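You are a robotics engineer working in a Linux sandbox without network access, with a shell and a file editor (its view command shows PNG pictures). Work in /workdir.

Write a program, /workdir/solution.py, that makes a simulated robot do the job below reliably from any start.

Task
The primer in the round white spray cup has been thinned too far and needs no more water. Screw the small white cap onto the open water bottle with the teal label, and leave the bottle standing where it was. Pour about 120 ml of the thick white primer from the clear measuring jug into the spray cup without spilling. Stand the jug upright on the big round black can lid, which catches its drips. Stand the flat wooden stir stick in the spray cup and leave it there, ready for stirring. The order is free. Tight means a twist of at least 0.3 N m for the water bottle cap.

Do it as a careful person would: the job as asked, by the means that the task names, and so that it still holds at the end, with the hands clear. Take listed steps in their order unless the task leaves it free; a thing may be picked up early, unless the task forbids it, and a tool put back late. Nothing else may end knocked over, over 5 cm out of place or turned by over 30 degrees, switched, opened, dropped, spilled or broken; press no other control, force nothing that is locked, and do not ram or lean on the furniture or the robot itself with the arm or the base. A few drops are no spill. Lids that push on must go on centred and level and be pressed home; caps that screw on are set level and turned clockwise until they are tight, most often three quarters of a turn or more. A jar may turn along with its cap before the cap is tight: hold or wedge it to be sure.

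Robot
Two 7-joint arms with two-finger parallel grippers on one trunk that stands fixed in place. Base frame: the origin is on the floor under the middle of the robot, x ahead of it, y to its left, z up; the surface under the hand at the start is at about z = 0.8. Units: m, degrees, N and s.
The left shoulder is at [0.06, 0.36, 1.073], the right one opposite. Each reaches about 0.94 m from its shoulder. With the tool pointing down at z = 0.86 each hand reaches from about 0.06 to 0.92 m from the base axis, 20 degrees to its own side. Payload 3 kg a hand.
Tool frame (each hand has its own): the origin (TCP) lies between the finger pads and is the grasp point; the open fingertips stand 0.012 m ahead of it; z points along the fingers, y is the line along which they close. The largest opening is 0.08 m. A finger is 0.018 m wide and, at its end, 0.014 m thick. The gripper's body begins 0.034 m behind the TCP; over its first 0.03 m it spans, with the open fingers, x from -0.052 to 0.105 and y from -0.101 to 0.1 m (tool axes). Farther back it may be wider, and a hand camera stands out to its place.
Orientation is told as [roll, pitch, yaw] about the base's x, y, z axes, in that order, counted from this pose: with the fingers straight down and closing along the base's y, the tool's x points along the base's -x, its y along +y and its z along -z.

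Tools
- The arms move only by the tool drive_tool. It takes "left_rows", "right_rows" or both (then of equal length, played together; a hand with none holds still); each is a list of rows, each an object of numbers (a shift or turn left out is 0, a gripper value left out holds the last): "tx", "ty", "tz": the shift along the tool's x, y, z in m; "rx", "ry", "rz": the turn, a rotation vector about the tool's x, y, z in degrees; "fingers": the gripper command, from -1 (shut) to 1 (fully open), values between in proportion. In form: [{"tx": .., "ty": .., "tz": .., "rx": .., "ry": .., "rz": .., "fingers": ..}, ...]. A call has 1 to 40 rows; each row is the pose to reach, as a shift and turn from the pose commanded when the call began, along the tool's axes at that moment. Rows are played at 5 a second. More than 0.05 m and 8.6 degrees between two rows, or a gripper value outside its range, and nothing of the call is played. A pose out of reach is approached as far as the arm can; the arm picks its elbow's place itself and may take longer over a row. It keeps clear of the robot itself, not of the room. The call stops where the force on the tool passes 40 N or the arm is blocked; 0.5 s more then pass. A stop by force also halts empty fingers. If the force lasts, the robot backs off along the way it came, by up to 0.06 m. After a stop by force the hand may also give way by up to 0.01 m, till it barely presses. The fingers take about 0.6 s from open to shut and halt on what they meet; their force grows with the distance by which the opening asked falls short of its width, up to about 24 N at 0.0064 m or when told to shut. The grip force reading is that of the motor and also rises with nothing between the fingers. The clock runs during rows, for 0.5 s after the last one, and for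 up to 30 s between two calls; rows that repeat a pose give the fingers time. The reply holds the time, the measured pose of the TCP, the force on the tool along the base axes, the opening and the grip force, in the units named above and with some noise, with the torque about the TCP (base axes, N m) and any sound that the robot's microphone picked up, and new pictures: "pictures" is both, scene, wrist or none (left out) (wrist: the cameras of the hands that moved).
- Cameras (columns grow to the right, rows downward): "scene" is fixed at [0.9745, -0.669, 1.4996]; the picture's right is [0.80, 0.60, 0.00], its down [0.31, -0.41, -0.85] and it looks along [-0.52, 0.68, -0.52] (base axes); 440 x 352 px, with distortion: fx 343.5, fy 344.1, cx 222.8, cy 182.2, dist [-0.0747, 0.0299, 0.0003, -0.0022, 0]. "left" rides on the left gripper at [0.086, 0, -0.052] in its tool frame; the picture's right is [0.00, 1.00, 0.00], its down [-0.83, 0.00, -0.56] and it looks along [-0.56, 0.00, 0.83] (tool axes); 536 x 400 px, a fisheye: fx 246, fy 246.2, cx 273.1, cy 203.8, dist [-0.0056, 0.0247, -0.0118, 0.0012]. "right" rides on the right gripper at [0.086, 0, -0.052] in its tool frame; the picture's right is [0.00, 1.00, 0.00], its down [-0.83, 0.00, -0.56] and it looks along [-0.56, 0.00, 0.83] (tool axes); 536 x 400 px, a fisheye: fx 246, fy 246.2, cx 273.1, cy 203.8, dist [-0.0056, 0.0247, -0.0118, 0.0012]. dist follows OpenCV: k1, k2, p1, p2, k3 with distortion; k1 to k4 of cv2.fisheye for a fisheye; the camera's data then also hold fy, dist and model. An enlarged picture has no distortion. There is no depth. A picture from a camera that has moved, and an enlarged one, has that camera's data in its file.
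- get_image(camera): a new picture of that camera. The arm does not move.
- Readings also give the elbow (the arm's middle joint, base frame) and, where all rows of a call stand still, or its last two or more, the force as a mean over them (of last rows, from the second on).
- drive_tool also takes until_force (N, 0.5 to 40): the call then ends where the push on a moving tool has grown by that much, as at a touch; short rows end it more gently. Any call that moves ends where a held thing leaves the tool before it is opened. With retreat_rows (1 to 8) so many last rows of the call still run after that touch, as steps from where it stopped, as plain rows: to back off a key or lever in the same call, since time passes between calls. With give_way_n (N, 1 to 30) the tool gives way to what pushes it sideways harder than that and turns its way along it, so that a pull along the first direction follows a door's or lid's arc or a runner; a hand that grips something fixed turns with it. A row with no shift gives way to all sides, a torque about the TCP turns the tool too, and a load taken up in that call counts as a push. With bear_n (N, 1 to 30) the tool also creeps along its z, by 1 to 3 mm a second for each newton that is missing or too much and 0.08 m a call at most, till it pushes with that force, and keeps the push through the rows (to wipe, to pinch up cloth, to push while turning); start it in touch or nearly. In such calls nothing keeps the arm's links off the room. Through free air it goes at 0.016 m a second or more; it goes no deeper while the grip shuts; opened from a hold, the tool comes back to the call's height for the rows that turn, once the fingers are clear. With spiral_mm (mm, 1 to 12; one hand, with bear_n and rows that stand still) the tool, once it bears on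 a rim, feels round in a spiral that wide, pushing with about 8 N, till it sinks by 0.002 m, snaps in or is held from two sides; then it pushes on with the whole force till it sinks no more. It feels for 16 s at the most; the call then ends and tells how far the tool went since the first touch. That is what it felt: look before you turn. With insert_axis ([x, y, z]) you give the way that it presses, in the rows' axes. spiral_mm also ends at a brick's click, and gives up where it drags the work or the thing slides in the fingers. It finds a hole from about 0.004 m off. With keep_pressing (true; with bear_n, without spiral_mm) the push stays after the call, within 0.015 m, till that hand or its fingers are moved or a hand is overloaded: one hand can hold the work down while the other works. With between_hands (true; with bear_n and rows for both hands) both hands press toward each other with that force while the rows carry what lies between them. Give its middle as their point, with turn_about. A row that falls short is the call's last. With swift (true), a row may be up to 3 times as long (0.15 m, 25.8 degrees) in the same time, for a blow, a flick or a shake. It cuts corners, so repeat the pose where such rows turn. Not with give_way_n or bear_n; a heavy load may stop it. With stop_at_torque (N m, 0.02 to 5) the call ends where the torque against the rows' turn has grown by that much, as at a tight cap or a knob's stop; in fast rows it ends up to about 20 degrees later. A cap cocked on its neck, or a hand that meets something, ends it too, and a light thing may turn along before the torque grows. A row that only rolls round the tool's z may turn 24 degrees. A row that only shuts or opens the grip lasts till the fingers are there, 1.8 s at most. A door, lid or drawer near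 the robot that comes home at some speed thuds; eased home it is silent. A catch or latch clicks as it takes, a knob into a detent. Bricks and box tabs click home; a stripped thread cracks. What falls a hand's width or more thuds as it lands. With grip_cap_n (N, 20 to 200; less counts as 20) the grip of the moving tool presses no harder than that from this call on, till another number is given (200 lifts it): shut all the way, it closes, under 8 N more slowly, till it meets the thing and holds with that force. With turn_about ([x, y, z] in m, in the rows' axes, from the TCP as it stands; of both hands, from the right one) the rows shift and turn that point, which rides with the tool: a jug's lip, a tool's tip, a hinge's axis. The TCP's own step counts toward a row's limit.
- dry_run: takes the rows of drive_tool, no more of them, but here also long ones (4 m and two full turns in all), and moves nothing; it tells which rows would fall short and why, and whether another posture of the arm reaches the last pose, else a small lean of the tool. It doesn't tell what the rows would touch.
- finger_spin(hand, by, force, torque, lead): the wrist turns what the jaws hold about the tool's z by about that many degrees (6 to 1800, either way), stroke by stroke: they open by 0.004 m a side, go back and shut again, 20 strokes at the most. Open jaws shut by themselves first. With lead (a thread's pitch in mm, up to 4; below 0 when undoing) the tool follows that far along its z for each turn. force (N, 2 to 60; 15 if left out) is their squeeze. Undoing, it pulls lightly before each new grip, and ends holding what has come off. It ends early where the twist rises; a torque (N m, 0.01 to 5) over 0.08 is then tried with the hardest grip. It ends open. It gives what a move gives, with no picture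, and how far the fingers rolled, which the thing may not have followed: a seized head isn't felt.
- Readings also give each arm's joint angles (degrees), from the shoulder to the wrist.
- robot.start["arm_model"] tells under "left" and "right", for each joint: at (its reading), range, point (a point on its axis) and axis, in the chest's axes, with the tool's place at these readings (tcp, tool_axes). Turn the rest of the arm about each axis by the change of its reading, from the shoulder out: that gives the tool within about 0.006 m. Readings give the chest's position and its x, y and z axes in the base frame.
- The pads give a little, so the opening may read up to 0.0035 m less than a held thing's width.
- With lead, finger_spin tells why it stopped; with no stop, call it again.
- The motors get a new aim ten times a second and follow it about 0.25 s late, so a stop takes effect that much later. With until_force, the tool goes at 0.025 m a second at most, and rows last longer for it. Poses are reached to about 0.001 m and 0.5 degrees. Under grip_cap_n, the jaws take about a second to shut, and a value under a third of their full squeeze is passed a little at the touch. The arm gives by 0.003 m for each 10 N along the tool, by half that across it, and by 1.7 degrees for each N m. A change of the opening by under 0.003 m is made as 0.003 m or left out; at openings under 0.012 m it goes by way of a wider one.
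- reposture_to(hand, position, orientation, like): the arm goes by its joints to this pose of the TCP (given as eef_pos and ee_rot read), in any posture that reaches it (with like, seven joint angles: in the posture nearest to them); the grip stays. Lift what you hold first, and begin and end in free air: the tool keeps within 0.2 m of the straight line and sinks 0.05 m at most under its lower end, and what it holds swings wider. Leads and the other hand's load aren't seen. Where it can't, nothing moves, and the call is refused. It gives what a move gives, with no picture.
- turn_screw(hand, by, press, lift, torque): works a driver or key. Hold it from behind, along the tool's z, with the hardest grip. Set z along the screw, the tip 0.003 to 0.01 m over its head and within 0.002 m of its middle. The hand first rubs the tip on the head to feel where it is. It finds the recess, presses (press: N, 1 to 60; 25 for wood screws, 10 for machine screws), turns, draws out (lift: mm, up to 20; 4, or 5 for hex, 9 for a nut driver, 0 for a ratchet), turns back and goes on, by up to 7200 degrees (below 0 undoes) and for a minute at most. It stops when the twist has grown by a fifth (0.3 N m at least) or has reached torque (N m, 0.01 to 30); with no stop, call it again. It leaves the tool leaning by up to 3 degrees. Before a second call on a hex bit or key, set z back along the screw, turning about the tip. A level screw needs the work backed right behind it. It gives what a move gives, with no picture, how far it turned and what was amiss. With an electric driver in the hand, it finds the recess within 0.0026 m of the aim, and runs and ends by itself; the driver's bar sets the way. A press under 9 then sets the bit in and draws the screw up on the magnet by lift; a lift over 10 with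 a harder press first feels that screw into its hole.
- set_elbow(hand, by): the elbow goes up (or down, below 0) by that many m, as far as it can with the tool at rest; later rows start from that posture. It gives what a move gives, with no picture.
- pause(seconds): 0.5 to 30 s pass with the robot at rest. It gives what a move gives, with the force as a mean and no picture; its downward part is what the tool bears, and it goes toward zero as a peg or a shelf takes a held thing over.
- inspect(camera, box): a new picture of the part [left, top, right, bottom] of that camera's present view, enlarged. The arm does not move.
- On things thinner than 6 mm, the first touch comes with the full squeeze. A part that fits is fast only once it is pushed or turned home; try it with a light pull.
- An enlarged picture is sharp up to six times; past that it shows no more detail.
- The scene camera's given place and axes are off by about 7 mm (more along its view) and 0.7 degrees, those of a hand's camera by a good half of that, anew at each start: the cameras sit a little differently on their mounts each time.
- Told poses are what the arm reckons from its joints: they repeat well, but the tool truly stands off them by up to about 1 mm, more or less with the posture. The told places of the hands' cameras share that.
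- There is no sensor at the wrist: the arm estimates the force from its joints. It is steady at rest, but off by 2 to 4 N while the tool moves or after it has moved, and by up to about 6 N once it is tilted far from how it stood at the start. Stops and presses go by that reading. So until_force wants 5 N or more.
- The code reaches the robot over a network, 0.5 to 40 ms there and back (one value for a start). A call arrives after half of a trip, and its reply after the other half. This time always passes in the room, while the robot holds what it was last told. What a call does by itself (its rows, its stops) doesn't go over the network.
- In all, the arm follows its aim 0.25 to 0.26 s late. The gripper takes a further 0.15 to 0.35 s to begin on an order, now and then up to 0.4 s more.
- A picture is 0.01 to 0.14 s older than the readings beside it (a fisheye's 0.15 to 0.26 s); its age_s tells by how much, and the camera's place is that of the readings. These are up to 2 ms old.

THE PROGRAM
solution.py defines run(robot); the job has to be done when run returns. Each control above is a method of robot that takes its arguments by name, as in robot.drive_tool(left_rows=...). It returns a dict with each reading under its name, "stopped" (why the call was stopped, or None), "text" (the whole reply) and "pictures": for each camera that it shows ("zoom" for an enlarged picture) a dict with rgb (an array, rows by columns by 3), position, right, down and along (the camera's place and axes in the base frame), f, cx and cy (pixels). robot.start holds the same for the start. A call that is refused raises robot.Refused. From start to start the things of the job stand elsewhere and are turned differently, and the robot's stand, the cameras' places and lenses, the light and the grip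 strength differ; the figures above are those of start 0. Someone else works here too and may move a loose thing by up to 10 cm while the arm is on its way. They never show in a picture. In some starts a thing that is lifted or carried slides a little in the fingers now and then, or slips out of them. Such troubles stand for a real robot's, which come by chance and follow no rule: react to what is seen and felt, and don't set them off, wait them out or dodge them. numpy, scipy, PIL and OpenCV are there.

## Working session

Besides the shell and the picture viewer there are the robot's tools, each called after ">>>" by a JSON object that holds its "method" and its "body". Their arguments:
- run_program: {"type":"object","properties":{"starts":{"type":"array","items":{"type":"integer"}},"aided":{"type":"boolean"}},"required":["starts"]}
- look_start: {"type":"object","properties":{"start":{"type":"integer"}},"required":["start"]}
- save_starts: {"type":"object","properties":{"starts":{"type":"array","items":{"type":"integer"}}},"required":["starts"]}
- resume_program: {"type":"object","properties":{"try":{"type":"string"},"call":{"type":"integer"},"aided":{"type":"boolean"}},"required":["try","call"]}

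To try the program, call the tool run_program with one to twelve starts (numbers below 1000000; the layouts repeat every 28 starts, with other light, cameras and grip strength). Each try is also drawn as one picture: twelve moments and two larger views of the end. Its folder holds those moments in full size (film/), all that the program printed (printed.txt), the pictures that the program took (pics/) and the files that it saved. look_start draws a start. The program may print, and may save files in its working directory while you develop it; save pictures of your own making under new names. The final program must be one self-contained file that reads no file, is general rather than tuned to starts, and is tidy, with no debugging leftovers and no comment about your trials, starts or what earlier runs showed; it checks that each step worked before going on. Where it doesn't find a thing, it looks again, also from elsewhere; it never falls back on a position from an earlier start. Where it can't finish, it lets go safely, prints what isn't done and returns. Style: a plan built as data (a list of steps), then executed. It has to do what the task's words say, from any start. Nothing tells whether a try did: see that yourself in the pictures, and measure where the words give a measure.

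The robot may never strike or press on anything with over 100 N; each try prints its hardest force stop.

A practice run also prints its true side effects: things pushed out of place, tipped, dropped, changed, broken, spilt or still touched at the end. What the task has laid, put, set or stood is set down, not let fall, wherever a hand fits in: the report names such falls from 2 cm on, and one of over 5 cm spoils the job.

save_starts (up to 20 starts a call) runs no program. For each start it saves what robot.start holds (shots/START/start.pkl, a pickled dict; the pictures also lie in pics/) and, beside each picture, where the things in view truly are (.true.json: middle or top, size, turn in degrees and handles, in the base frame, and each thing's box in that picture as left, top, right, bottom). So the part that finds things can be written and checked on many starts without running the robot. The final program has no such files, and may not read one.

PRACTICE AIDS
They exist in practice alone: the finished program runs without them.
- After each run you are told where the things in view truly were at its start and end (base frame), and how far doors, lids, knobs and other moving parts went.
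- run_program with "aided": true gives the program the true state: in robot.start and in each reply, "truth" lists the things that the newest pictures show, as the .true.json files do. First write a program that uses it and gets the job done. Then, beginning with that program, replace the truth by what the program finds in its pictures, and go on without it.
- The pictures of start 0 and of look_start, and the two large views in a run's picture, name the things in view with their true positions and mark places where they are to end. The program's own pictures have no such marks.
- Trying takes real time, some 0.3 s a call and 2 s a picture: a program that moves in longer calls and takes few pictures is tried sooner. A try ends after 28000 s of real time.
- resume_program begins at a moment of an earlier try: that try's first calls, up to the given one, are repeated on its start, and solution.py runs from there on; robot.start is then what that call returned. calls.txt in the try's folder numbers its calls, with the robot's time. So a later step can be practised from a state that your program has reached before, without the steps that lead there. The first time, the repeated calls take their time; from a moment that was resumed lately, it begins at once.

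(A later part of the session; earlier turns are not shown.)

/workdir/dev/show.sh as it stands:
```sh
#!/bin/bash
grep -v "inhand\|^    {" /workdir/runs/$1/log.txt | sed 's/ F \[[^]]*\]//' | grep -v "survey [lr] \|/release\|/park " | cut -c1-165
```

```bash
cd /workdir; wc -l parts/*.py; dev/show.sh 019_start96 | head -80
```

```text
   97 parts/10_geometry.py
  126 parts/20_view.py
  381 parts/30_find.py
  174 parts/40_reach.py
   26 parts/45_liquid.py
   95 parts/50_rig.py
  294 parts/60_bench.py
  150 parts/70_primer.py
  156 parts/75_cap.py
  120 parts/80_stick.py
   50 parts/90_run.py
 1669 total
  ~ evidence cup 0.76 jug 0.62 lid 0.62 bottle 0.55 stick 0.91 cap 0.60 can 0.41
  = survey cup +2.7,+0.2 jug +1.2,+0.3 -78.0deg lid +1.3,+2.1 bottle +0.5,-0.8 stick +0.1,-0.4 -0.1deg cap +0.9,-3.5 can [1.279 0.221] 
7 34s examine_stick/hover l [0.4733 0.0498 1.0526] w 0.08 q [ -4  13  38 107   8  87  33]  
  ~ fit_stick examine_stick 0.97
  = examine_stick stick +1.0,+0.1 -0.1deg 
9 37s plan/examine_cup l [0.6673 0.2666 1.1012] w 0.08 q [-16  12  26 100  -6  69   4]  
  ~ fit_cup examine_cup 0.81
  = examine_cup cup +1.1,-0.6 
12 44s plan/watch_cup/watch l [0.339  0.5407 1.2402] w 0.08 q [-17 -53 -25 143  19  74 -75]  
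15 48s plan/shift_stick/take_stick r [0.4246 0.0597 0.8918] w 0.0439 q [ 22  18  27 126 -14  38 -31] STOP stopped in row 22 (right hand): the force on the tool passe
PRINT stand the stir stick in the spray cup: the right hand ended 0.049 m and 1 degrees off its goal: stopped in row 22 (right hand): the force on the tool passed it
  ~ evidence cup 0.70 jug 0.61 lid 0.63 bottle 0.55 stick 0.93 cap 0.52 can 0.48
  = survey cup +1.1,-0.6 jug +0.4,-1.8 -79.0deg lid +1.3,+2.1 bottle +0.5,-0.8 stick +0.4,-0.6 -0.0deg cap +0.9,-3.5 can [1.279 0.221] 
29 89s examine_stick/hover l [0.4706 0.0492 1.0525] w 0.08 q [-12  14  48 107   6  86  35]  
  ~ fit_stick examine_stick 0.98
  = examine_stick stick +1.1,-0.3 -0.1deg 
31 92s plan/examine_cup l [0.6659 0.2656 1.1012] w 0.08 q [-27  13  40 101  -9  69   6]  
  ~ fit_cup examine_cup 0.82
  = examine_cup cup +1.1,-0.7 
34 98s plan/watch_cup/watch l [0.3405 0.5397 1.2401] w 0.08 q [-25 -50 -20 142  25  76 -80]  
37 103s plan/shift_stick/take_stick r [0.4241 0.0573 0.8812] w 0.0439 q [ 13  22  36 126 -20  38 -27] STOP stopped in row 22 (right hand): the force on the tool pass
PRINT stand the stir stick in the spray cup: the right hand ended 0.038 m and 0 degrees off its goal: stopped in row 22 (right hand): the force on the tool passed it
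  ~ evidence cup 0.81 jug 0.69 lid 0.64 bottle 0.57 stick 0.89 cap 0.69 can 0.39
  = survey cup +1.1,-0.7 jug +0.4,-4.8 -79.0deg lid +1.3,+2.1 bottle +0.5,-0.8 stick +0.6,-0.1 +0.1deg cap +0.9,-3.5 can [1.279 0.221] 
52 149s examine_stick/hover l [0.4716 0.0497 1.0519] w 0.08 q [-30  24  70 107  -4  86  43]  
  ~ fit_stick examine_stick 0.98
  = examine_stick stick +1.2,-0.7 -0.1deg 
54 152s plan/examine_cup l [0.6658 0.2658 1.1011] w 0.08 q [-48  21  65 100 -20  72  13]  
  ~ fit_cup examine_cup 0.82
  = examine_cup cup +0.8,-0.4 
58 159s plan/watch_cup/watch l [0.3401 0.5401 1.2406] w 0.08 q [ -7 -57 -31 143  12  72 -68]  
61 164s plan/shift_stick/take_stick r [0.4164 0.0565 0.88  ] w 0.0439 q [ 22  19  27 127 -14  36 -31] STOP stopped in row 22 (right hand): the force on the tool pass
PRINT stand the stir stick in the spray cup: the right hand ended 0.038 m and 0 degrees off its goal: stopped in row 22 (right hand): the force on the tool passed it
  ~ evidence cup 0.76 jug 0.61 lid 0.63 bottle 0.56 stick 0.91 cap 0.59 can 0.49
  = survey cup +0.8,-0.4 jug +0.4,-5.8 -79.0deg lid +1.3,+2.1 bottle +0.5,-0.8 stick +0.4,-0.6 -0.1deg cap +0.9,-3.5 can [1.279 0.221] 
75 207s examine_stick/hover l [0.4714 0.0498 1.0524] w 0.08 q [-24  19  61 107   1  86  39]  
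  ~ fit_stick examine_stick 0.98
  = examine_stick stick +0.7,-0.2 -0.2deg 
77 210s plan/examine_cup l [0.6663 0.2662 1.1001] w 0.08 q [-39  16  53 101 -14  70   9]  
  ~ fit_cup examine_cup 0.82
  = examine_cup cup +0.9,-0.3 
81 217s plan/watch_cup/watch l [0.3398 0.5392 1.2406] w 0.08 q [ -7 -57 -31 143  11  72 -68]  
84 222s plan/shift_stick/take_stick r [0.4183 0.0565 0.8407] w 0.0439 q [  8  29  40 126 -32  36 -19]  
  MOVED jug [0.519, 0.161, 0.872] y-101.0 -> [0.519, 0.165, 0.872] y-101.0 t0
  ~ refit confirm stick 0.81 4.1
86 224s plan/shift_stick/take_stick/take r [0.4211 0.0567 0.8168] w 0.0439 q [ 10  32  37 125 -35  34 -17]  
  MOVED jug [0.519, 0.165, 0.872] y-101.0 -> [0.52, 0.169, 0.872] y-101.0 t0
87 225s plan/shift_stick/take_stick/take r [0.4216 0.0578 0.8134] w 0.0439 q [ 11  32  36 124 -36  33 -16]  
88 227s plan/shift_stick/take_stick/take r [0.4215 0.0578 0.8135] w 0.0267 q [ 11  33  37 124 -35  34 -17]  
89 228s plan/shift_stick/take_stick/take r [0.421  0.0577 0.8431] w 0.0267 q [  8  29  40 125 -31  36 -20]  
91 237s plan/shift_stick/put_down r [ 0.422  -0.1913  0.8498] w 0.0267 q [-15   3  39 156  -6  21 -60]  
92 238s plan/shift_stick/put_down r [ 0.4215 -0.1923  0.8333] w 0.0267 q [-14   7  36 156 -12  19 -56]  
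93 242s plan/shift_stick/put_down/lower r [ 0.4216 -0.1927  0.8147] w 0.0267 q [-11  11  32 155 -20  17 -51]  
PRINT stand the stir stick in the spray cup: no hand finds a way to stand the stick
  ~ evidence cup 0.70 jug 0.61 lid 0.59 bottle 0.55 stick 0.83 cap 0.53 can 0.48
  = survey cup +0.9,-0.3 jug +1.9,-2.0 -79.0deg lid +1.3,+2.1 bottle +0.5,-0.8 stick -0.5,-1.7 -0.2deg cap +0.9,-3.5 can [1.279 0.221] 
113 291s examine_stick/hover r [ 0.472  -0.2014  1.0521] w 0.0797 q [-15  -1  32 120   8  88  15]  
  ~ fit_stick examine_stick 0.95
  = examine_stick stick -0.0,+0.6 -0.1deg 
116 298s plan/examine_cup l [0.6648 0.2655 1.0992] w 0.08 q [-16  11  27 102  -6  68   4]  
  ~ fit_cup examine_cup 0.82
  = examine_cup cup +1.3,-0.5 
119 303s plan/watch_cup/watch l [0.3404 0.5399 1.2393] w 0.08 q [-15 -53 -26 143  18  73 -74]  
  ~ plan left along 0.242 yaw 180 way 21 side 1
122 310s take_stick l [ 0.4232 -0.1107  0.8445] w 0.0439 q [ 19  32  34 117 -28  39 -19]  
  ~ refit confirm stick 0.98 1.4
124 312s take_stick/take l [ 0.4225 -0.1099  0.8169] w 0.0439 q [ 20  36  33 116 -31  38 -17]  
125 313s take_stick/take l [ 0.422  -0.1099  0.8129] w 0.0439 q [ 20  36  32 116 -32  37 -16]  
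126 315s take_stick/take l [ 0.4219 -0.1103  0.813 ] w 0.0267 q [ 20  36  32 116 -32  36 -16]  
127 316s take_stick/take l [ 0.4216 -0.1097  0.8429] w 0.0267 q [ 18  33  34 117 -29  39 -18]  
128 323s stand_stick l [0.7169 0.2512 1.1889] w 0.0267 q [  -6    2   23  121 -126   49  -44]  
129 327s stand_stick/watch r [ 0.3406 -0.54    1.2403] w 0.0797 q [  1 -47 -41 132  18  89 -94]  
  ~ refit confirm cup 0.86 9.0
  ~ fit_held_stick stand_stick [0.9 1.9 0. ] [-0.   0.3 -0.5] 0.89
132 333s stand_stick l [0.715  0.2529 1.0635] w 0.0267 q [  -7   13   26  126 -136   63  -32]  
133 336s stand_stick l [0.7481 0.2655 1.0598] w 0.0267 q [  -8   18   24  120 -138   62  -33]  
134 339s stand_stick/lower l [0.7488 0.2651 1.0462] w 0.0267 q [  -7   20   24  120 -139   63  -32] STOP stopped in row 13 (left hand): the force on the tool changed
142 357s examine_stick/watch_cup/watch l [0.3404 0.54   1.2399] w 0.0797 q [-12 -55 -28 143  15  72 -71]  
  ~ spot_stood_stick examine_stick 0.56
  = examine_stick 
```

```bash
cd /workdir; cat parts/80_stick.py parts/90_run.py
```

```text
# ----------------------------------------------------------------------------- standing the stick

STICK_LEAN = 3.0                                 # degrees; at twice that its tip slides across the cup's floor
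PINCH = 0.011 * Z                                # where the fingertips hold the stick's edges
STICK_HAND = hand_points(0.044)


def stick_in_cup(cup, way, side, grip):
    """The tool's poses with the stick on the cup's floor: in the middle, and pushed against the rim.

    The fingers point along the azimuth `way`; `side` is 1 for the far rim and -1 for the near one.
    The stick is held a little past upright, so that it is the rim that tips it to its lean.
    """
    pinch = grip @ PINCH
    middle = Pose(at(cup.p, CUP_FLOOR + pinch[0]), turn(Z, way) @ turn(Y, -90 - side)) @ Pose(-pinch) @ grip
    out = RIM_REST + (CUP_FLOOR + pinch[0] - CUP_TOP) * math.tan(math.radians(STICK_LEAN))
    return middle, middle + side * out * heading(way)


class Stick:
    """Takes the stick by its edges, turns it upright and stands it on the cup's floor, paddle down."""

    def __init__(self, bench):
        self.bench, self.rig = bench, bench.rig
        self.hand = self.grip = self.way = self.side = None
        self.empty_cup, self.standing = None, False

    def is_standing(self):
        return self.standing

    def watch_cup(self, cup):
        self.bench.park(*SIDES)
        return self.bench.watch(nearest_hand(cup.p), cup.p + 0.17 * Z)

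    def examine_stick(self):
        """See whether the stick stands in the cup; if not, find exactly where it lies."""
        bench = self.bench
        if "stood stick" in bench.things:
            cup = bench.things["stood stick"]
            self.standing = spot_stood_stick(self.empty_cup, self.watch_cup(cup), cup) > 0.3
            if self.standing:
                return
        bench.need("stick")
        stick = bench.things["stick"]
        middle = stick @ (STICK_LENGTH / 2 * X)
        hand = nearest_hand(middle)
        bench.park(OTHER[hand])
        bench.hover(hand, middle, 1.14, -28)
        found, share = fit_stick([self.rig.zoom(hand, middle, 0.17)], stick)
        expect(share > 0.6, "the stick is not where it was")
        bench.things["stick"] = found
        bench.things.pop("stood stick", None)

    def way_over_cup(self, hand, start, grip, middle):
        load = np.concatenate([OPEN_HAND, grip.inverse() @ STICK_OUTLINE])
        return self.bench.way_to(hand, middle + 0.14 * Z, load, start)

    def grips(self, *places):
        """The ways to pinch the lying stick at these distances from its tip, each with its cost and hand."""
        things = self.bench.things
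        for hand, along, yaw in itertools.product(SIDES, places, (180, 0)):
            grip = Pose((along, 0, FINGERTIP), tool_axes(yaw))
            gap = clearance(things, things["stick"] @ grip @ STICK_HAND, ["stick"])
            yield strain(hand, things["stick"] @ grip) + crowding(gap, 0.004, 0.025), hand, grip

    def plan(self):
        bench = self.bench
        bench.examine_cup()
        bench.need("stick")
        stick, cup, options = bench.things["stick"], bench.things["cup"], []
        self.empty_cup = self.watch_cup(cup)
        for cost, hand, grip in self.grips(0.205, 0.242, 0.285):
            for way, side in itertools.product(azimuth(cup.p - shoulder(hand)) + np.arange(-90, 91, 15), (1, -1)):
                middle, tool = stick_in_cup(cup, way, side, grip)
                total = cost + 5 * (grip.p[0] - 0.205) + strain(hand, middle, tool, middle + 0.22 * Z) + 0.2 * (side < 0)
                if total < math.inf:
                    gap = min(clearance(bench.things, pose @ STICK_HAND) for pose in (middle, tool, tool @ Pose(-0.06 * Z)))
                    options.append((total + crowding(gap, 0.012, 0.03), hand, grip, way, side))

        def way_of(hand, grip, way, side):
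            middle, tool = stick_in_cup(cup, way, side, grip)
            return bench.way_to(hand, stick @ grip) + self.way_over_cup(hand, stick @ grip, grip, middle) + [middle, tool]

        try:
            self.hand, self.grip, self.way, self.side = bench.choose(options, way_of, "stand the stick")
        except Trouble:
            self.shift_stick()
            raise

    def shift_stick(self):
        """Take the stick by any part that is free, and lay it where its grip end has more room."""
        bench, stick = self.bench, self.bench.things["stick"]
        options = [(cost - 8 * grip.p[0], hand, grip) for cost, hand, grip in self.grips(*np.linspace(0.02, 0.2, 10))]
        self.hand, self.grip = bench.choose(options, lambda hand, grip: bench.way_to(hand, stick @ grip), "the stick")
        self.take_stick()
        bench.put_down(self.hand, lambda shift: 2 * bench.hemmed_in(stick @ (0.22 * X) + shift))

    def take_stick(self):
        bench, rig, hand = self.bench, self.rig, self.hand
        grasp = bench.things["stick"] @ self.grip
        rig.move(hand, bench.way_to(hand, grasp + 0.03 * Z), opening=0.044)
        bench.confirm("stick", rig.look(hand))
        bench.take(hand, "stick", grasp, (0.018, 0.031), STICK_OUTLINE)

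    def stand_stick(self):
        bench, rig, hand = self.bench, self.rig, self.hand
        cup = bench.things["cup"]
        middle, _ = stick_in_cup(cup, self.way, self.side, self.grip)
        rig.move(hand, self.way_over_cup(hand, rig.tool(hand), self.grip, middle), pace=0.8)
        bench.confirm("cup", bench.watch(OTHER[hand], cup.p + 0.06 * Z))
        seen, share = fit_held_stick(rig.look(hand), self.grip.inverse())
        middle, tool = stick_in_cup(cup, self.way, self.side, seen.inverse() if share > 0.5 else self.grip)
        rig.move(hand, [middle + 0.135 * Z, middle + 0.014 * Z], pace=0.3, until_force=8)
        rig.move(hand, [tool + 0.01 * Z], pace=0.1)
        expect(bench.carries(hand), "the stick has slipped out of the fingers")
        bench.lower(hand, tool, 0.012)
        bench.release(hand)
        bench.things["stood stick"] = cup


# ----------------------------------------------------------------------------- the plan

Step = namedtuple("Step", "title look is_done actions")
ATTEMPTS = 5


def make_plan(bench):
    primer, cap, stick = Primer(bench), Cap(bench), Stick(bench)
    return [
        Step("pour about 120 ml of primer into the spray cup", primer.examine_jug, primer.is_poured,
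             [primer.plan_pour, primer.take_jug, primer.tip_jug, primer.stand_jug]),
        Step("stand the jug on the can lid", primer.examine_jug, primer.is_on_lid,
             [primer.plan_carry, primer.take_jug, primer.stand_jug]),
        Step("screw the cap onto the water bottle", cap.examine_bottle, cap.is_tight,
             [cap.take_cap, cap.hold_bottle, cap.seat_cap, cap.tighten]),
        Step("stand the stir stick in the spray cup", stick.examine_stick, stick.is_standing,
             [stick.plan, stick.take_stick, stick.stand_stick]),
    ]


def carry_out(step, bench):
    """Look and act in turn until the step is seen to be done; after trouble, clear the hands and survey afresh."""
    for attempts_left in range(ATTEMPTS, -1, -1):
        try:
            step.look()
            if step.is_done():
                return True
            for action in step.actions if attempts_left else ():
                action()
        except Trouble as trouble:
            print(f"{step.title}: {trouble}")
            bench.clear_hands()
            bench.survey()
    return False


def run(robot):
    bench = Bench(robot)
    plan, done = make_plan(bench), []
    try:
        for step in plan:
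            if carry_out(step, bench):
                done.append(step)
        bench.clear_hands()
    except Trouble as trouble:
        print(f"giving up: {trouble}")
    for step in plan:
        print(f"{'done' if step in done else 'NOT DONE'}: {step.title}")
```

```bash
cd /workdir; cat parts/60_bench.py parts/50_rig.py
```

```text
# ----------------------------------------------------------------------------- the bench

SURVEY = [((0.46, 0.20, 1.14), 0, -34), ((0.60, 0.22, 1.17), 0, 0),       # the left hand's place, yaw and lean
          ((0.50, 0.25, 1.15), -80, 0), ((0.55, 0.25, 1.15), -165, 0)]
SURVEY_SHIFTS = [(0, 0, 0), (-0.08, 0.1, 0.03), (0.06, -0.03, 0.05)]
LEAST_EVIDENCE = {"cup": 0.42, "jug": 0.45, "lid": 0.35, "bottle": 0.28, "stick": 0.55, "cap": 0.4, "can": 0.12}
# For the last look before a thing is touched: how clearly it has to show, and how far off it may seem.
STILL_THERE = {"jug": (0.5, 0.006), "cap": (0.45, 0.004), "stick": (0.55, 0.006), "cup": (0.45, 0.025), "lid": (0.35, 0.025)}
FINGERTIP = 0.0128                               # the TCP's height with the fingertips just over a surface
OPEN_HAND = hand_points(0.08)

# What a hand holds, where that stood, the tool's pose as it took it, and the points of both in the tool's frame.
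Hold = namedtuple("Hold", "name stood grasp load")


def strain(hand, *tools):
    """A cost that grows as the arm nears its full stretch or the wrist the end of its travel."""
    cost = 0.0
    for tool in tools:
        reach, roll = spare_reach(hand, tool), abs(wrist_roll(hand, tool)[1])
        if reach < 0.004 or roll > 170:
            return math.inf
        cost = max(cost, max(0.0, 1 - reach / 0.07) ** 2 + max(0.0, roll / 110 - 1))
    return cost


def crowding(gap, least, ample):
    """A cost for a clearance: none from `ample` on, unbearable under `least`."""
    return math.inf if gap < least else max(0.0, (ample - gap) / (ample - least))


def nearest_hand(place):
    return min(SIDES, key=lambda hand: apart(shoulder(hand), place))


class Bench:
    """What is known of the things on the bench, and how the hands get about over it."""

    def __init__(self, robot):
        self.rig = Rig(robot)
        self.things, self.held, self.doubted, self.rest_joints = {}, {}, {}, {}
        self.views, self.surveys = [], 0
        self.calibrated = dict.fromkeys(SIDES, False)

    def rehearse(self, hand, waypoints, beside=None):
        """The cost of a way for the arm's links and joints, and the joints at its end.

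        `beside` gives the other arm's joints, if they will differ from what they are now.
        """
        arm, trail = self.rig.arms[hand], [self.rig.joints(hand)]
        for pose in paced(self.rig.tool(hand), waypoints, 2.0):
            trail.append(arm.track(trail[-1], pose))
            if trail[-1] is None:
                return math.inf, None
        balls = np.array([arm.balls(joints) for joints in trail])
        other = self.rig.arms[OTHER[hand]].balls(self.rig.joints(OTHER[hand]) if beside is None else beside)
        between = np.linalg.norm(balls[..., None, :3] - other[:, :3], axis=-1) - balls[..., 3:] - other[:, 3]
        room = [min(clearance(self.things, links), (links[:, 2] - links[:, 3]).min() - BENCH)
                for links in balls[:, :-len(HAND_BALLS)]]
        slack = np.degrees(np.minimum(trail - arm.low, arm.high - trail).min(1))
        cost = 0.0
        for gaps, least, ample in ((room, 0.008, 0.05), (between.min((1, 2)), 0.015, 0.07), (slack, -1, 12)):
            cost += crowding(min(gaps), min(least, gaps[0] - 0.003), ample)       # a tight spot may always be left
        return cost, trail[-1]

    def choose(self, options, way_of, what, then=()):
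        """The cheapest of the options (cost, hand, ...) whose way, `way_of(hand, ...)`, passes rehearsal and dry run.

        `then` is a way that has to be left open for the other hand.
        """
        queue = sorted((option[0], False, rank) for rank, option in enumerate(options) if option[0] < math.inf)[:300]
        dry_runs = 0
        while queue and dry_runs < 40:
            cost, rehearsed, rank = heapq.heappop(queue)
            _, *option = options[rank]
            hand, way = option[0], way_of(*option)
            if rehearsed:
                dry_runs += 1
                if self.rig.can_follow({hand: way, OTHER[hand]: then} if then else {hand: way}):
                    return option
                continue
            extra, joints = self.rehearse(hand, way)
            if extra < math.inf and then:
                extra += self.rehearse(OTHER[hand], then, joints)[0]
            if extra < math.inf:
                heapq.heappush(queue, (cost + extra, True, rank))
        raise Trouble(f"no hand finds a way to {what}")

    def way_to(self, hand, goal, load=None, start=None):
        """Waypoints that go up, across above everything on the bench, and down to the goal."""
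        if load is None:
            load = self.held[hand].load if hand in self.held else OPEN_HAND
        floor = BENCH + 0.022 + max(height for name in ("bottle", *self.things) for _, _, height in BULK[name])
        first, last = (raised(pose, load, floor) for pose in (start or self.rig.tool(hand), goal))
        return [first] + [raised(pose, load, floor) for pose in sweep(hand, first, last)] + [goal]

    def turning(self, hand, goal):
        """A small cost for rolling the wrist from where it is to this pose."""
        return abs(wrist_roll(hand, goal)[0] - wrist_roll(hand, self.rig.tool(hand))[0]) / 300

    def is_resting(self, hand):
        return apart(self.rig.tool(hand).p, rest_pose(hand).p) < 0.01

    def park(self, *hands):
        """Take these hands to their places of rest, with the arms in their usual posture."""
        rig = self.rig
        for hand in hands:
            rest = rest_pose(hand)
            if not self.is_resting(hand):
                way = self.way_to(hand, rest)
                rig.follow({hand: way if self.rehearse(hand, way)[1] is not None else [way[0] + 0.08 * Z]}, settle=0)
            like = self.rest_joints.setdefault(hand, rig.joints(hand))
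            if not self.is_resting(hand) or np.degrees(np.abs(rig.joints(hand) - like).max()) > 25:
                with contextlib.suppress(Trouble):
                    rig.call("reposture_to", hand=hand, position=rest.p.tolist(), orientation=[0, 0, 0],
                             like=np.degrees(like).tolist())
            expect(self.is_resting(hand), f"the {hand} hand does not get to its place of rest")

    # ------------------------------------------------------------------------- looking

    def survey(self):
        """Look over the whole bench with the free hands, each time from other places, and note where things are."""
        rig, views = self.rig, {hand: [] for hand in SIDES if hand not in self.held}
        shift = SURVEY_SHIFTS[self.surveys % len(SURVEY_SHIFTS)]
        if self.surveys:
            self.park(*views)
        self.surveys += 1
        for place, yaw, lean in SURVEY:
            goals = {hand: Pose(np.add(place, shift) * (1, SIDES[hand], 1), tool_axes(SIDES[hand] * yaw, lean))
                     for hand in views}
            rig.follow({hand: sweep(hand, rig.tool(hand), goal) for hand, goal in goals.items()},
                       opening=0.08, pictures="wrist")
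            for hand in views:
                views[hand].append(rig.view(hand, rig.state["pictures"][hand]))
        rig.follow({hand: sweep(hand, rig.tool(hand), rest_pose(hand)) for hand in views}, settle=0)
        self.park(*views)
        for hand in views:
            if not self.calibrated[hand]:
                rig.mount[hand], self.calibrated[hand] = calibrate(views[hand])
        self.views = list(itertools.chain(*views.values()))
        self.note_things()

    def note_things(self):
        """Find the things in the survey's views; what one hand alone fails to see is taken to be still there."""
        known, carried = self.things, [hold.name for hold in self.held.values()]
        self.things = {name: pose for name, pose in known.items() if name not in LEAST_EVIDENCE}
        for name in (name for name in LEAST_EVIDENCE if name not in carried):
            pose, strength = self.search(name)
            if strength >= LEAST_EVIDENCE[name]:
                unmoved = name in known and name != "stick" and apart(known[name].p, pose.p) < 0.01
                self.things[name] = known[name] if unmoved else pose
            elif carried and name in known:
                self.things[name] = known[name]

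    def search(self, name):
        if name == "stick":
            return spot_stick(self.views)
        taken = [(pose @ (offset * X), radius + 0.01) for other, pose in self.things.items()
                 if other in LEAST_EVIDENCE and {other, name} != {"jug", "lid"} for offset, radius, _ in BULK[other]]
        area = ((0.5, 1.3), WORK_AREA[1]) if name == "can" else WORK_AREA
        looks = ("jug", "used jug") if name == "jug" else (name,)
        return max((spot(self.views, look, area, taken) for look in looks), key=lambda found: found[1])

    def need(self, *names):
        """Make sure that these things have been found."""
        for _ in SURVEY_SHIFTS:
            if any(name not in self.things for name in names):
                self.survey()
        for name in names:
            expect(name in self.things, f"the {name} is nowhere to be seen")

    def hover(self, hand, place, height, lean=-18):
        """Bring the hand's camera straight above a place."""
        options = []
        for yaw in range(0, 360, 15):
            axes = tool_axes(yaw, lean)
            pose = Pose(at(place, height) - axes @ CAMERA, axes)
            cost = crowding(clearance(self.things, pose @ OPEN_HAND), 0.01, 0.02)
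            options.append((cost + strain(hand, pose) + self.turning(hand, pose), hand, pose))
        _, pose = self.choose(options, self.way_to, "look down on its work")
        self.rig.move(hand, self.way_to(hand, pose))

    def watch(self, hand, centre):
        """An enlarged picture of a place, from a resting hand that is turned toward it."""
        rest = rest_pose(hand).p
        slant = math.degrees(math.atan2(apart(centre, rest), rest[2] - centre[2]))
        goal = Pose(rest, tool_axes(azimuth(centre - rest), slant - 20))
        self.rig.follow({hand: sweep(hand, self.rig.tool(hand), goal)}, opening=0.08)
        return self.rig.zoom(hand, centre, 0.33 * np.linalg.norm(centre - rest))

    def confirm(self, name, view):
        """Check that nobody has moved a thing, unless it was doubted before and then found at the same place."""
        known, (least, slack) = self.things[name], STILL_THERE[name]
        if name in self.doubted and apart(self.doubted[name].p, known.p) < slack:
            return
        found, strength = refit(view, name, known)
        if strength < least or apart(found.p, known.p) > slack:
            self.doubted[name] = known
            raise Trouble(f"the {name} no longer shows where it was")

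    def examine_cup(self):
        self.need("cup")
        cup = self.things["cup"]
        hand = nearest_hand(cup.p)
        self.park(OTHER[hand])
        way = at(cup.p - shoulder(hand), 0)
        place = shoulder(hand) + unit(way) * min(np.linalg.norm(way) - 0.06, 0.72)
        self.rig.move(hand, self.way_to(hand, Pose(at(place, 1.1), tool_axes(azimuth(way)))))
        found, strength = fit_cup(self.rig.zoom(hand, cup.p + 0.06 * Z, 0.1), cup)
        expect(strength > 0.45, "the cup is not where it was")
        self.things["cup"] = found

    def is_bare(self, place):
        """Whether the last survey showed plain wood around this place; glare pales it in many of the views."""
        samples = [view.sample(circle(at(place, BENCH), 0.035, 16)) for view in self.views]
        return np.mean(sum(seen * ((woodiness(rgb) > 0.15) - 0.25) for rgb, seen in samples) > 0) > 0.9

    def hemmed_in(self, place):
        """A cost for a place where tall things leave a hand little room."""
        return 30 * max(0.0, 0.17 - clearance(self.things, at(place, BENCH)[None], ["stick", "lid", "cap"]))

    # ------------------------------------------------------------------------- taking and leaving

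    def take(self, hand, name, grasp, widths, body):
        """Go down to a thing, whose points `body` gives in its own frame, shut the fingers and lift it a little."""
        rig = self.rig
        rig.move(hand, [grasp + 0.004 * Z], pace=0.15, until_force=8)
        rig.follow({hand: [grasp]}, pace=0.035, until_force=8)
        width, tool = rig.grip(hand, 0.0), rig.tool(hand)
        expect(widths[0] < width < widths[1], f"the fingers shut to {width:.4f} m, which is not the {name}")
        stood = self.things.pop(name)
        load = np.concatenate([hand_points(width + 0.02), tool.inverse() @ stood @ body])
        self.held[hand] = Hold(name, stood, tool, load)
        rig.move(hand, [tool + 0.03 * Z], pace=0.25)
        expect(self.carries(hand), f"the {name} has slipped out of the fingers")

    def carries(self, hand):
        hold = self.held.get(hand)
        return bool(hold) and self.rig.opening(hand) > 0.002 and self.rig.tool(hand).gap(hold.grasp)[0] > 0.003

    def lower(self, hand, goal, beyond=0.0):
        """Lower the hand gently to this pose and so far beyond, or until it touches down."""
        self.rig.follow({hand: [goal + -beyond * Z]}, pace=0.035, until_force=5)

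    def release(self, hand):
        """Open the fingers gently and draw them back."""
        rig, width = self.rig, self.rig.opening(hand)
        for more in (0.003, 0.007, 0.011, 0.025):
            rig.grip(hand, width + more)
        self.held.pop(hand, None)
        rig.follow({hand: [rig.tool(hand) @ Pose(-0.06 * Z)]}, pace=0.3, settle=0)

    def put_down(self, hand, drawback=lambda shift: 0.0):
        """Set what the hand carries on a free place near its old one; `drawback` adds a cost for each shift."""
        hold, here, options = self.held[hand], self.rig.tool(hand), []
        edge = min((front(name, pose) + 0.02 for name, pose in self.things.items()), default=math.inf)
        to_edge = max(0.0, front(hold.name, hold.stood) - edge)       # the bench is known to reach so far toward the robot

        def gap(poses):
            return min(clearance(self.things, pose @ hold.load) for pose in poses)

        for far, way in [(0, 0), *itertools.product((0.04, 0.08, 0.12, 0.16, 0.2, 0.25), range(0, 360, 15))]:
            shift = far * heading(way)
            goal = hold.grasp + shift
            if not far or (shift[0] > -to_edge - 0.001 and self.is_bare(goal.p)):
                above = goal + 0.02 * Z
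                cost = 3 * far + drawback(shift) + min(crowding(gap([goal, goal + 0.05 * Z]), 0.004, 0.025), 20)
                options.append((cost + 0.5, hand, self.way_to(hand, above), goal))
                if here.gap(hold.grasp)[0] < 0.05:
                    options.append((cost + crowding(gap(paced(here, [above], 0.5)), 0.003, 0.02), hand, [above], goal))
        _, _, waypoints, goal = options[0]
        with contextlib.suppress(Trouble):
            _, waypoints, goal = self.choose(options, lambda hand, waypoints, goal: waypoints + [goal], "a free place")
        if not self.rig.follow({hand: waypoints}, pace=0.4):
            self.lower(hand, goal, 0.01 if hold.name == "jug" else -0.001)
            self.things[hold.name] = hold.stood + (goal.p - hold.grasp.p)
        self.release(hand)

    def clear_hands(self):
        """Let go, set down whatever is still carried, and take both hands to rest."""
        rig = self.rig
        for hand in sorted(SIDES, key=lambda hand: -rig.tool(hand).p[2]):
            if self.carries(hand):
                aside = Pose(rest_pose(hand).p, self.held[hand].grasp.R)
                rig.follow({hand: self.way_to(hand, Pose(aside.p, turn(Z, -wrist_roll(hand, aside)[1]) @ aside.R))}, pace=0.6)
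            if not self.carries(hand) and (hand in self.held or not self.is_resting(hand)):
                self.release(hand)
                self.park(hand)
        for hand in list(self.held):
            self.survey()
            self.put_down(hand)
            self.park(hand)


# ----------------------------------------------------------------------------- the robot

class Rig:
    """The robot with its latest readings, moved by poses in the base frame."""

    def __init__(self, robot):
        self.robot, self.state = robot, robot.start
        self.mount = {hand: np.zeros(6) for hand in SIDES}
        self.lens = {hand: View(robot.start["pictures"][hand], self.tool(hand)) for hand in SIDES}
        chest = Pose(robot.start["chest position"], np.transpose(robot.start["chest axes"]))
        self.arms = {hand: Arm(hand, robot.start["arm_model"][hand], chest) for hand in SIDES}

    def call(self, name, **arguments):
        try:
            reply = getattr(self.robot, name)(**arguments)
        except self.robot.Refused as refusal:
            raise Trouble(f"{name} was refused: {refusal}") from refusal
        if "left_eef_pos" in reply:
            self.state = reply
        return reply

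    def tool(self, hand):
        angles = Rotation.from_euler("xyz", self.state[f"{hand}_ee_rot"], degrees=True)
        return Pose(self.state[f"{hand}_eef_pos"], angles.as_matrix() @ DOWN)

    def opening(self, hand):
        return self.state[f"{hand}_width"]

    def joints(self, hand):
        return np.radians(self.state[f"{hand}_joint angles"])

    def rows(self, hand, poses, opening=None):
        now, rows, last = self.tool(hand), [], np.zeros(3)
        for pose in poses:
            short = now.turn_to(pose)
            around = short - 360 * short / max(np.linalg.norm(short), 1e-9)       # the same turn, the other way round
            last = min(short, around, key=lambda rotation: np.linalg.norm(rotation - last))
            values = (*((pose.p - now.p) @ now.R), *last)
            rows.append(dict(zip(("tx", "ty", "tz", "rx", "ry", "rz"), map(float, values))))
            if opening is not None:
                rows[-1]["fingers"] = float(np.clip(opening / 0.04 - 1, -1, 1))
        return rows

    def can_follow(self, ways):
        """Whether the robot lets the hands go these ways, one hand after the other."""
        poses = {hand: [self.tool(hand)] for hand in ways}
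        for mover, waypoints in ways.items():
            for hand, way in poses.items():
                way += waypoints if hand == mover else [way[-1]] * len(waypoints)
        reply = self.call("dry_run", **{f"{hand}_rows": self.rows(hand, way[1:41]) for hand, way in poses.items()})
        return not any("fall short" in key for key in reply)

    def follow(self, paths, pace=1.0, opening=None, settle=2, **options):
        """Lead each hand through its waypoints; returns why the move stopped early, or None."""
        steps = {hand: paced(self.tool(hand), waypoints, pace) for hand, waypoints in paths.items()}
        total = max(1, settle + max(map(len, steps.values())))
        for hand, poses in steps.items():
            poses += [paths[hand][-1]] * (total - len(poses))
        for first in range(0, total, 40):
            rows = {f"{hand}_rows": self.rows(hand, poses[first:first + 40], opening) for hand, poses in steps.items()}
            stopped = self.call("drive_tool", **rows, **options)["stopped"]
            if stopped:
                return stopped
        return None

    def move(self, hand, waypoints, **options):
        """Follow the waypoints and check that the hand got there."""
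        stopped = self.follow({hand: waypoints}, **options)
        shift, angle = self.tool(hand).gap(waypoints[-1])
        if shift > 0.006 or angle > 3 or (stopped and f"{OTHER[hand]} hand" not in stopped):
            raise Trouble(f"the {hand} hand ended {shift:.3f} m and {angle:.0f} degrees off its goal: {stopped}")

    def grip(self, hand, opening):
        """Drive the fingers to this opening; returns the opening they reach."""
        self.call("drive_tool", **{f"{hand}_rows": self.rows(hand, [self.tool(hand)] * 3, opening)})
        return self.opening(hand)

    def view(self, hand, picture):
        return View(picture, self.tool(hand), self.opening(hand), self.mount[hand])

    def look(self, hand):
        return self.view(hand, self.call("get_image", camera=hand)["pictures"][hand])

    def zoom(self, hand, centre, radius):
        """An enlarged picture of a ball of this radius."""
        lens = self.lens[hand]
        ball = centre + radius * np.concatenate([np.eye(3), -np.eye(3), unit(list(itertools.product((-1, 1), repeat=3)))])
        pixels = lens.project(lens.tool @ self.tool(hand).inverse() @ ball)
        size = np.array(lens.rgb.shape[1::-1])
        side = np.clip(np.ptp(pixels, axis=0).max(), 60, 300)
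        corner = np.clip((pixels.min(0) + pixels.max(0) - side) / 2, 0, size - side)
        box = [int(v) for v in (*corner, *(corner + side))]
        return self.view(hand, self.call("inspect", camera=hand, box=box)["pictures"]["zoom"])
```

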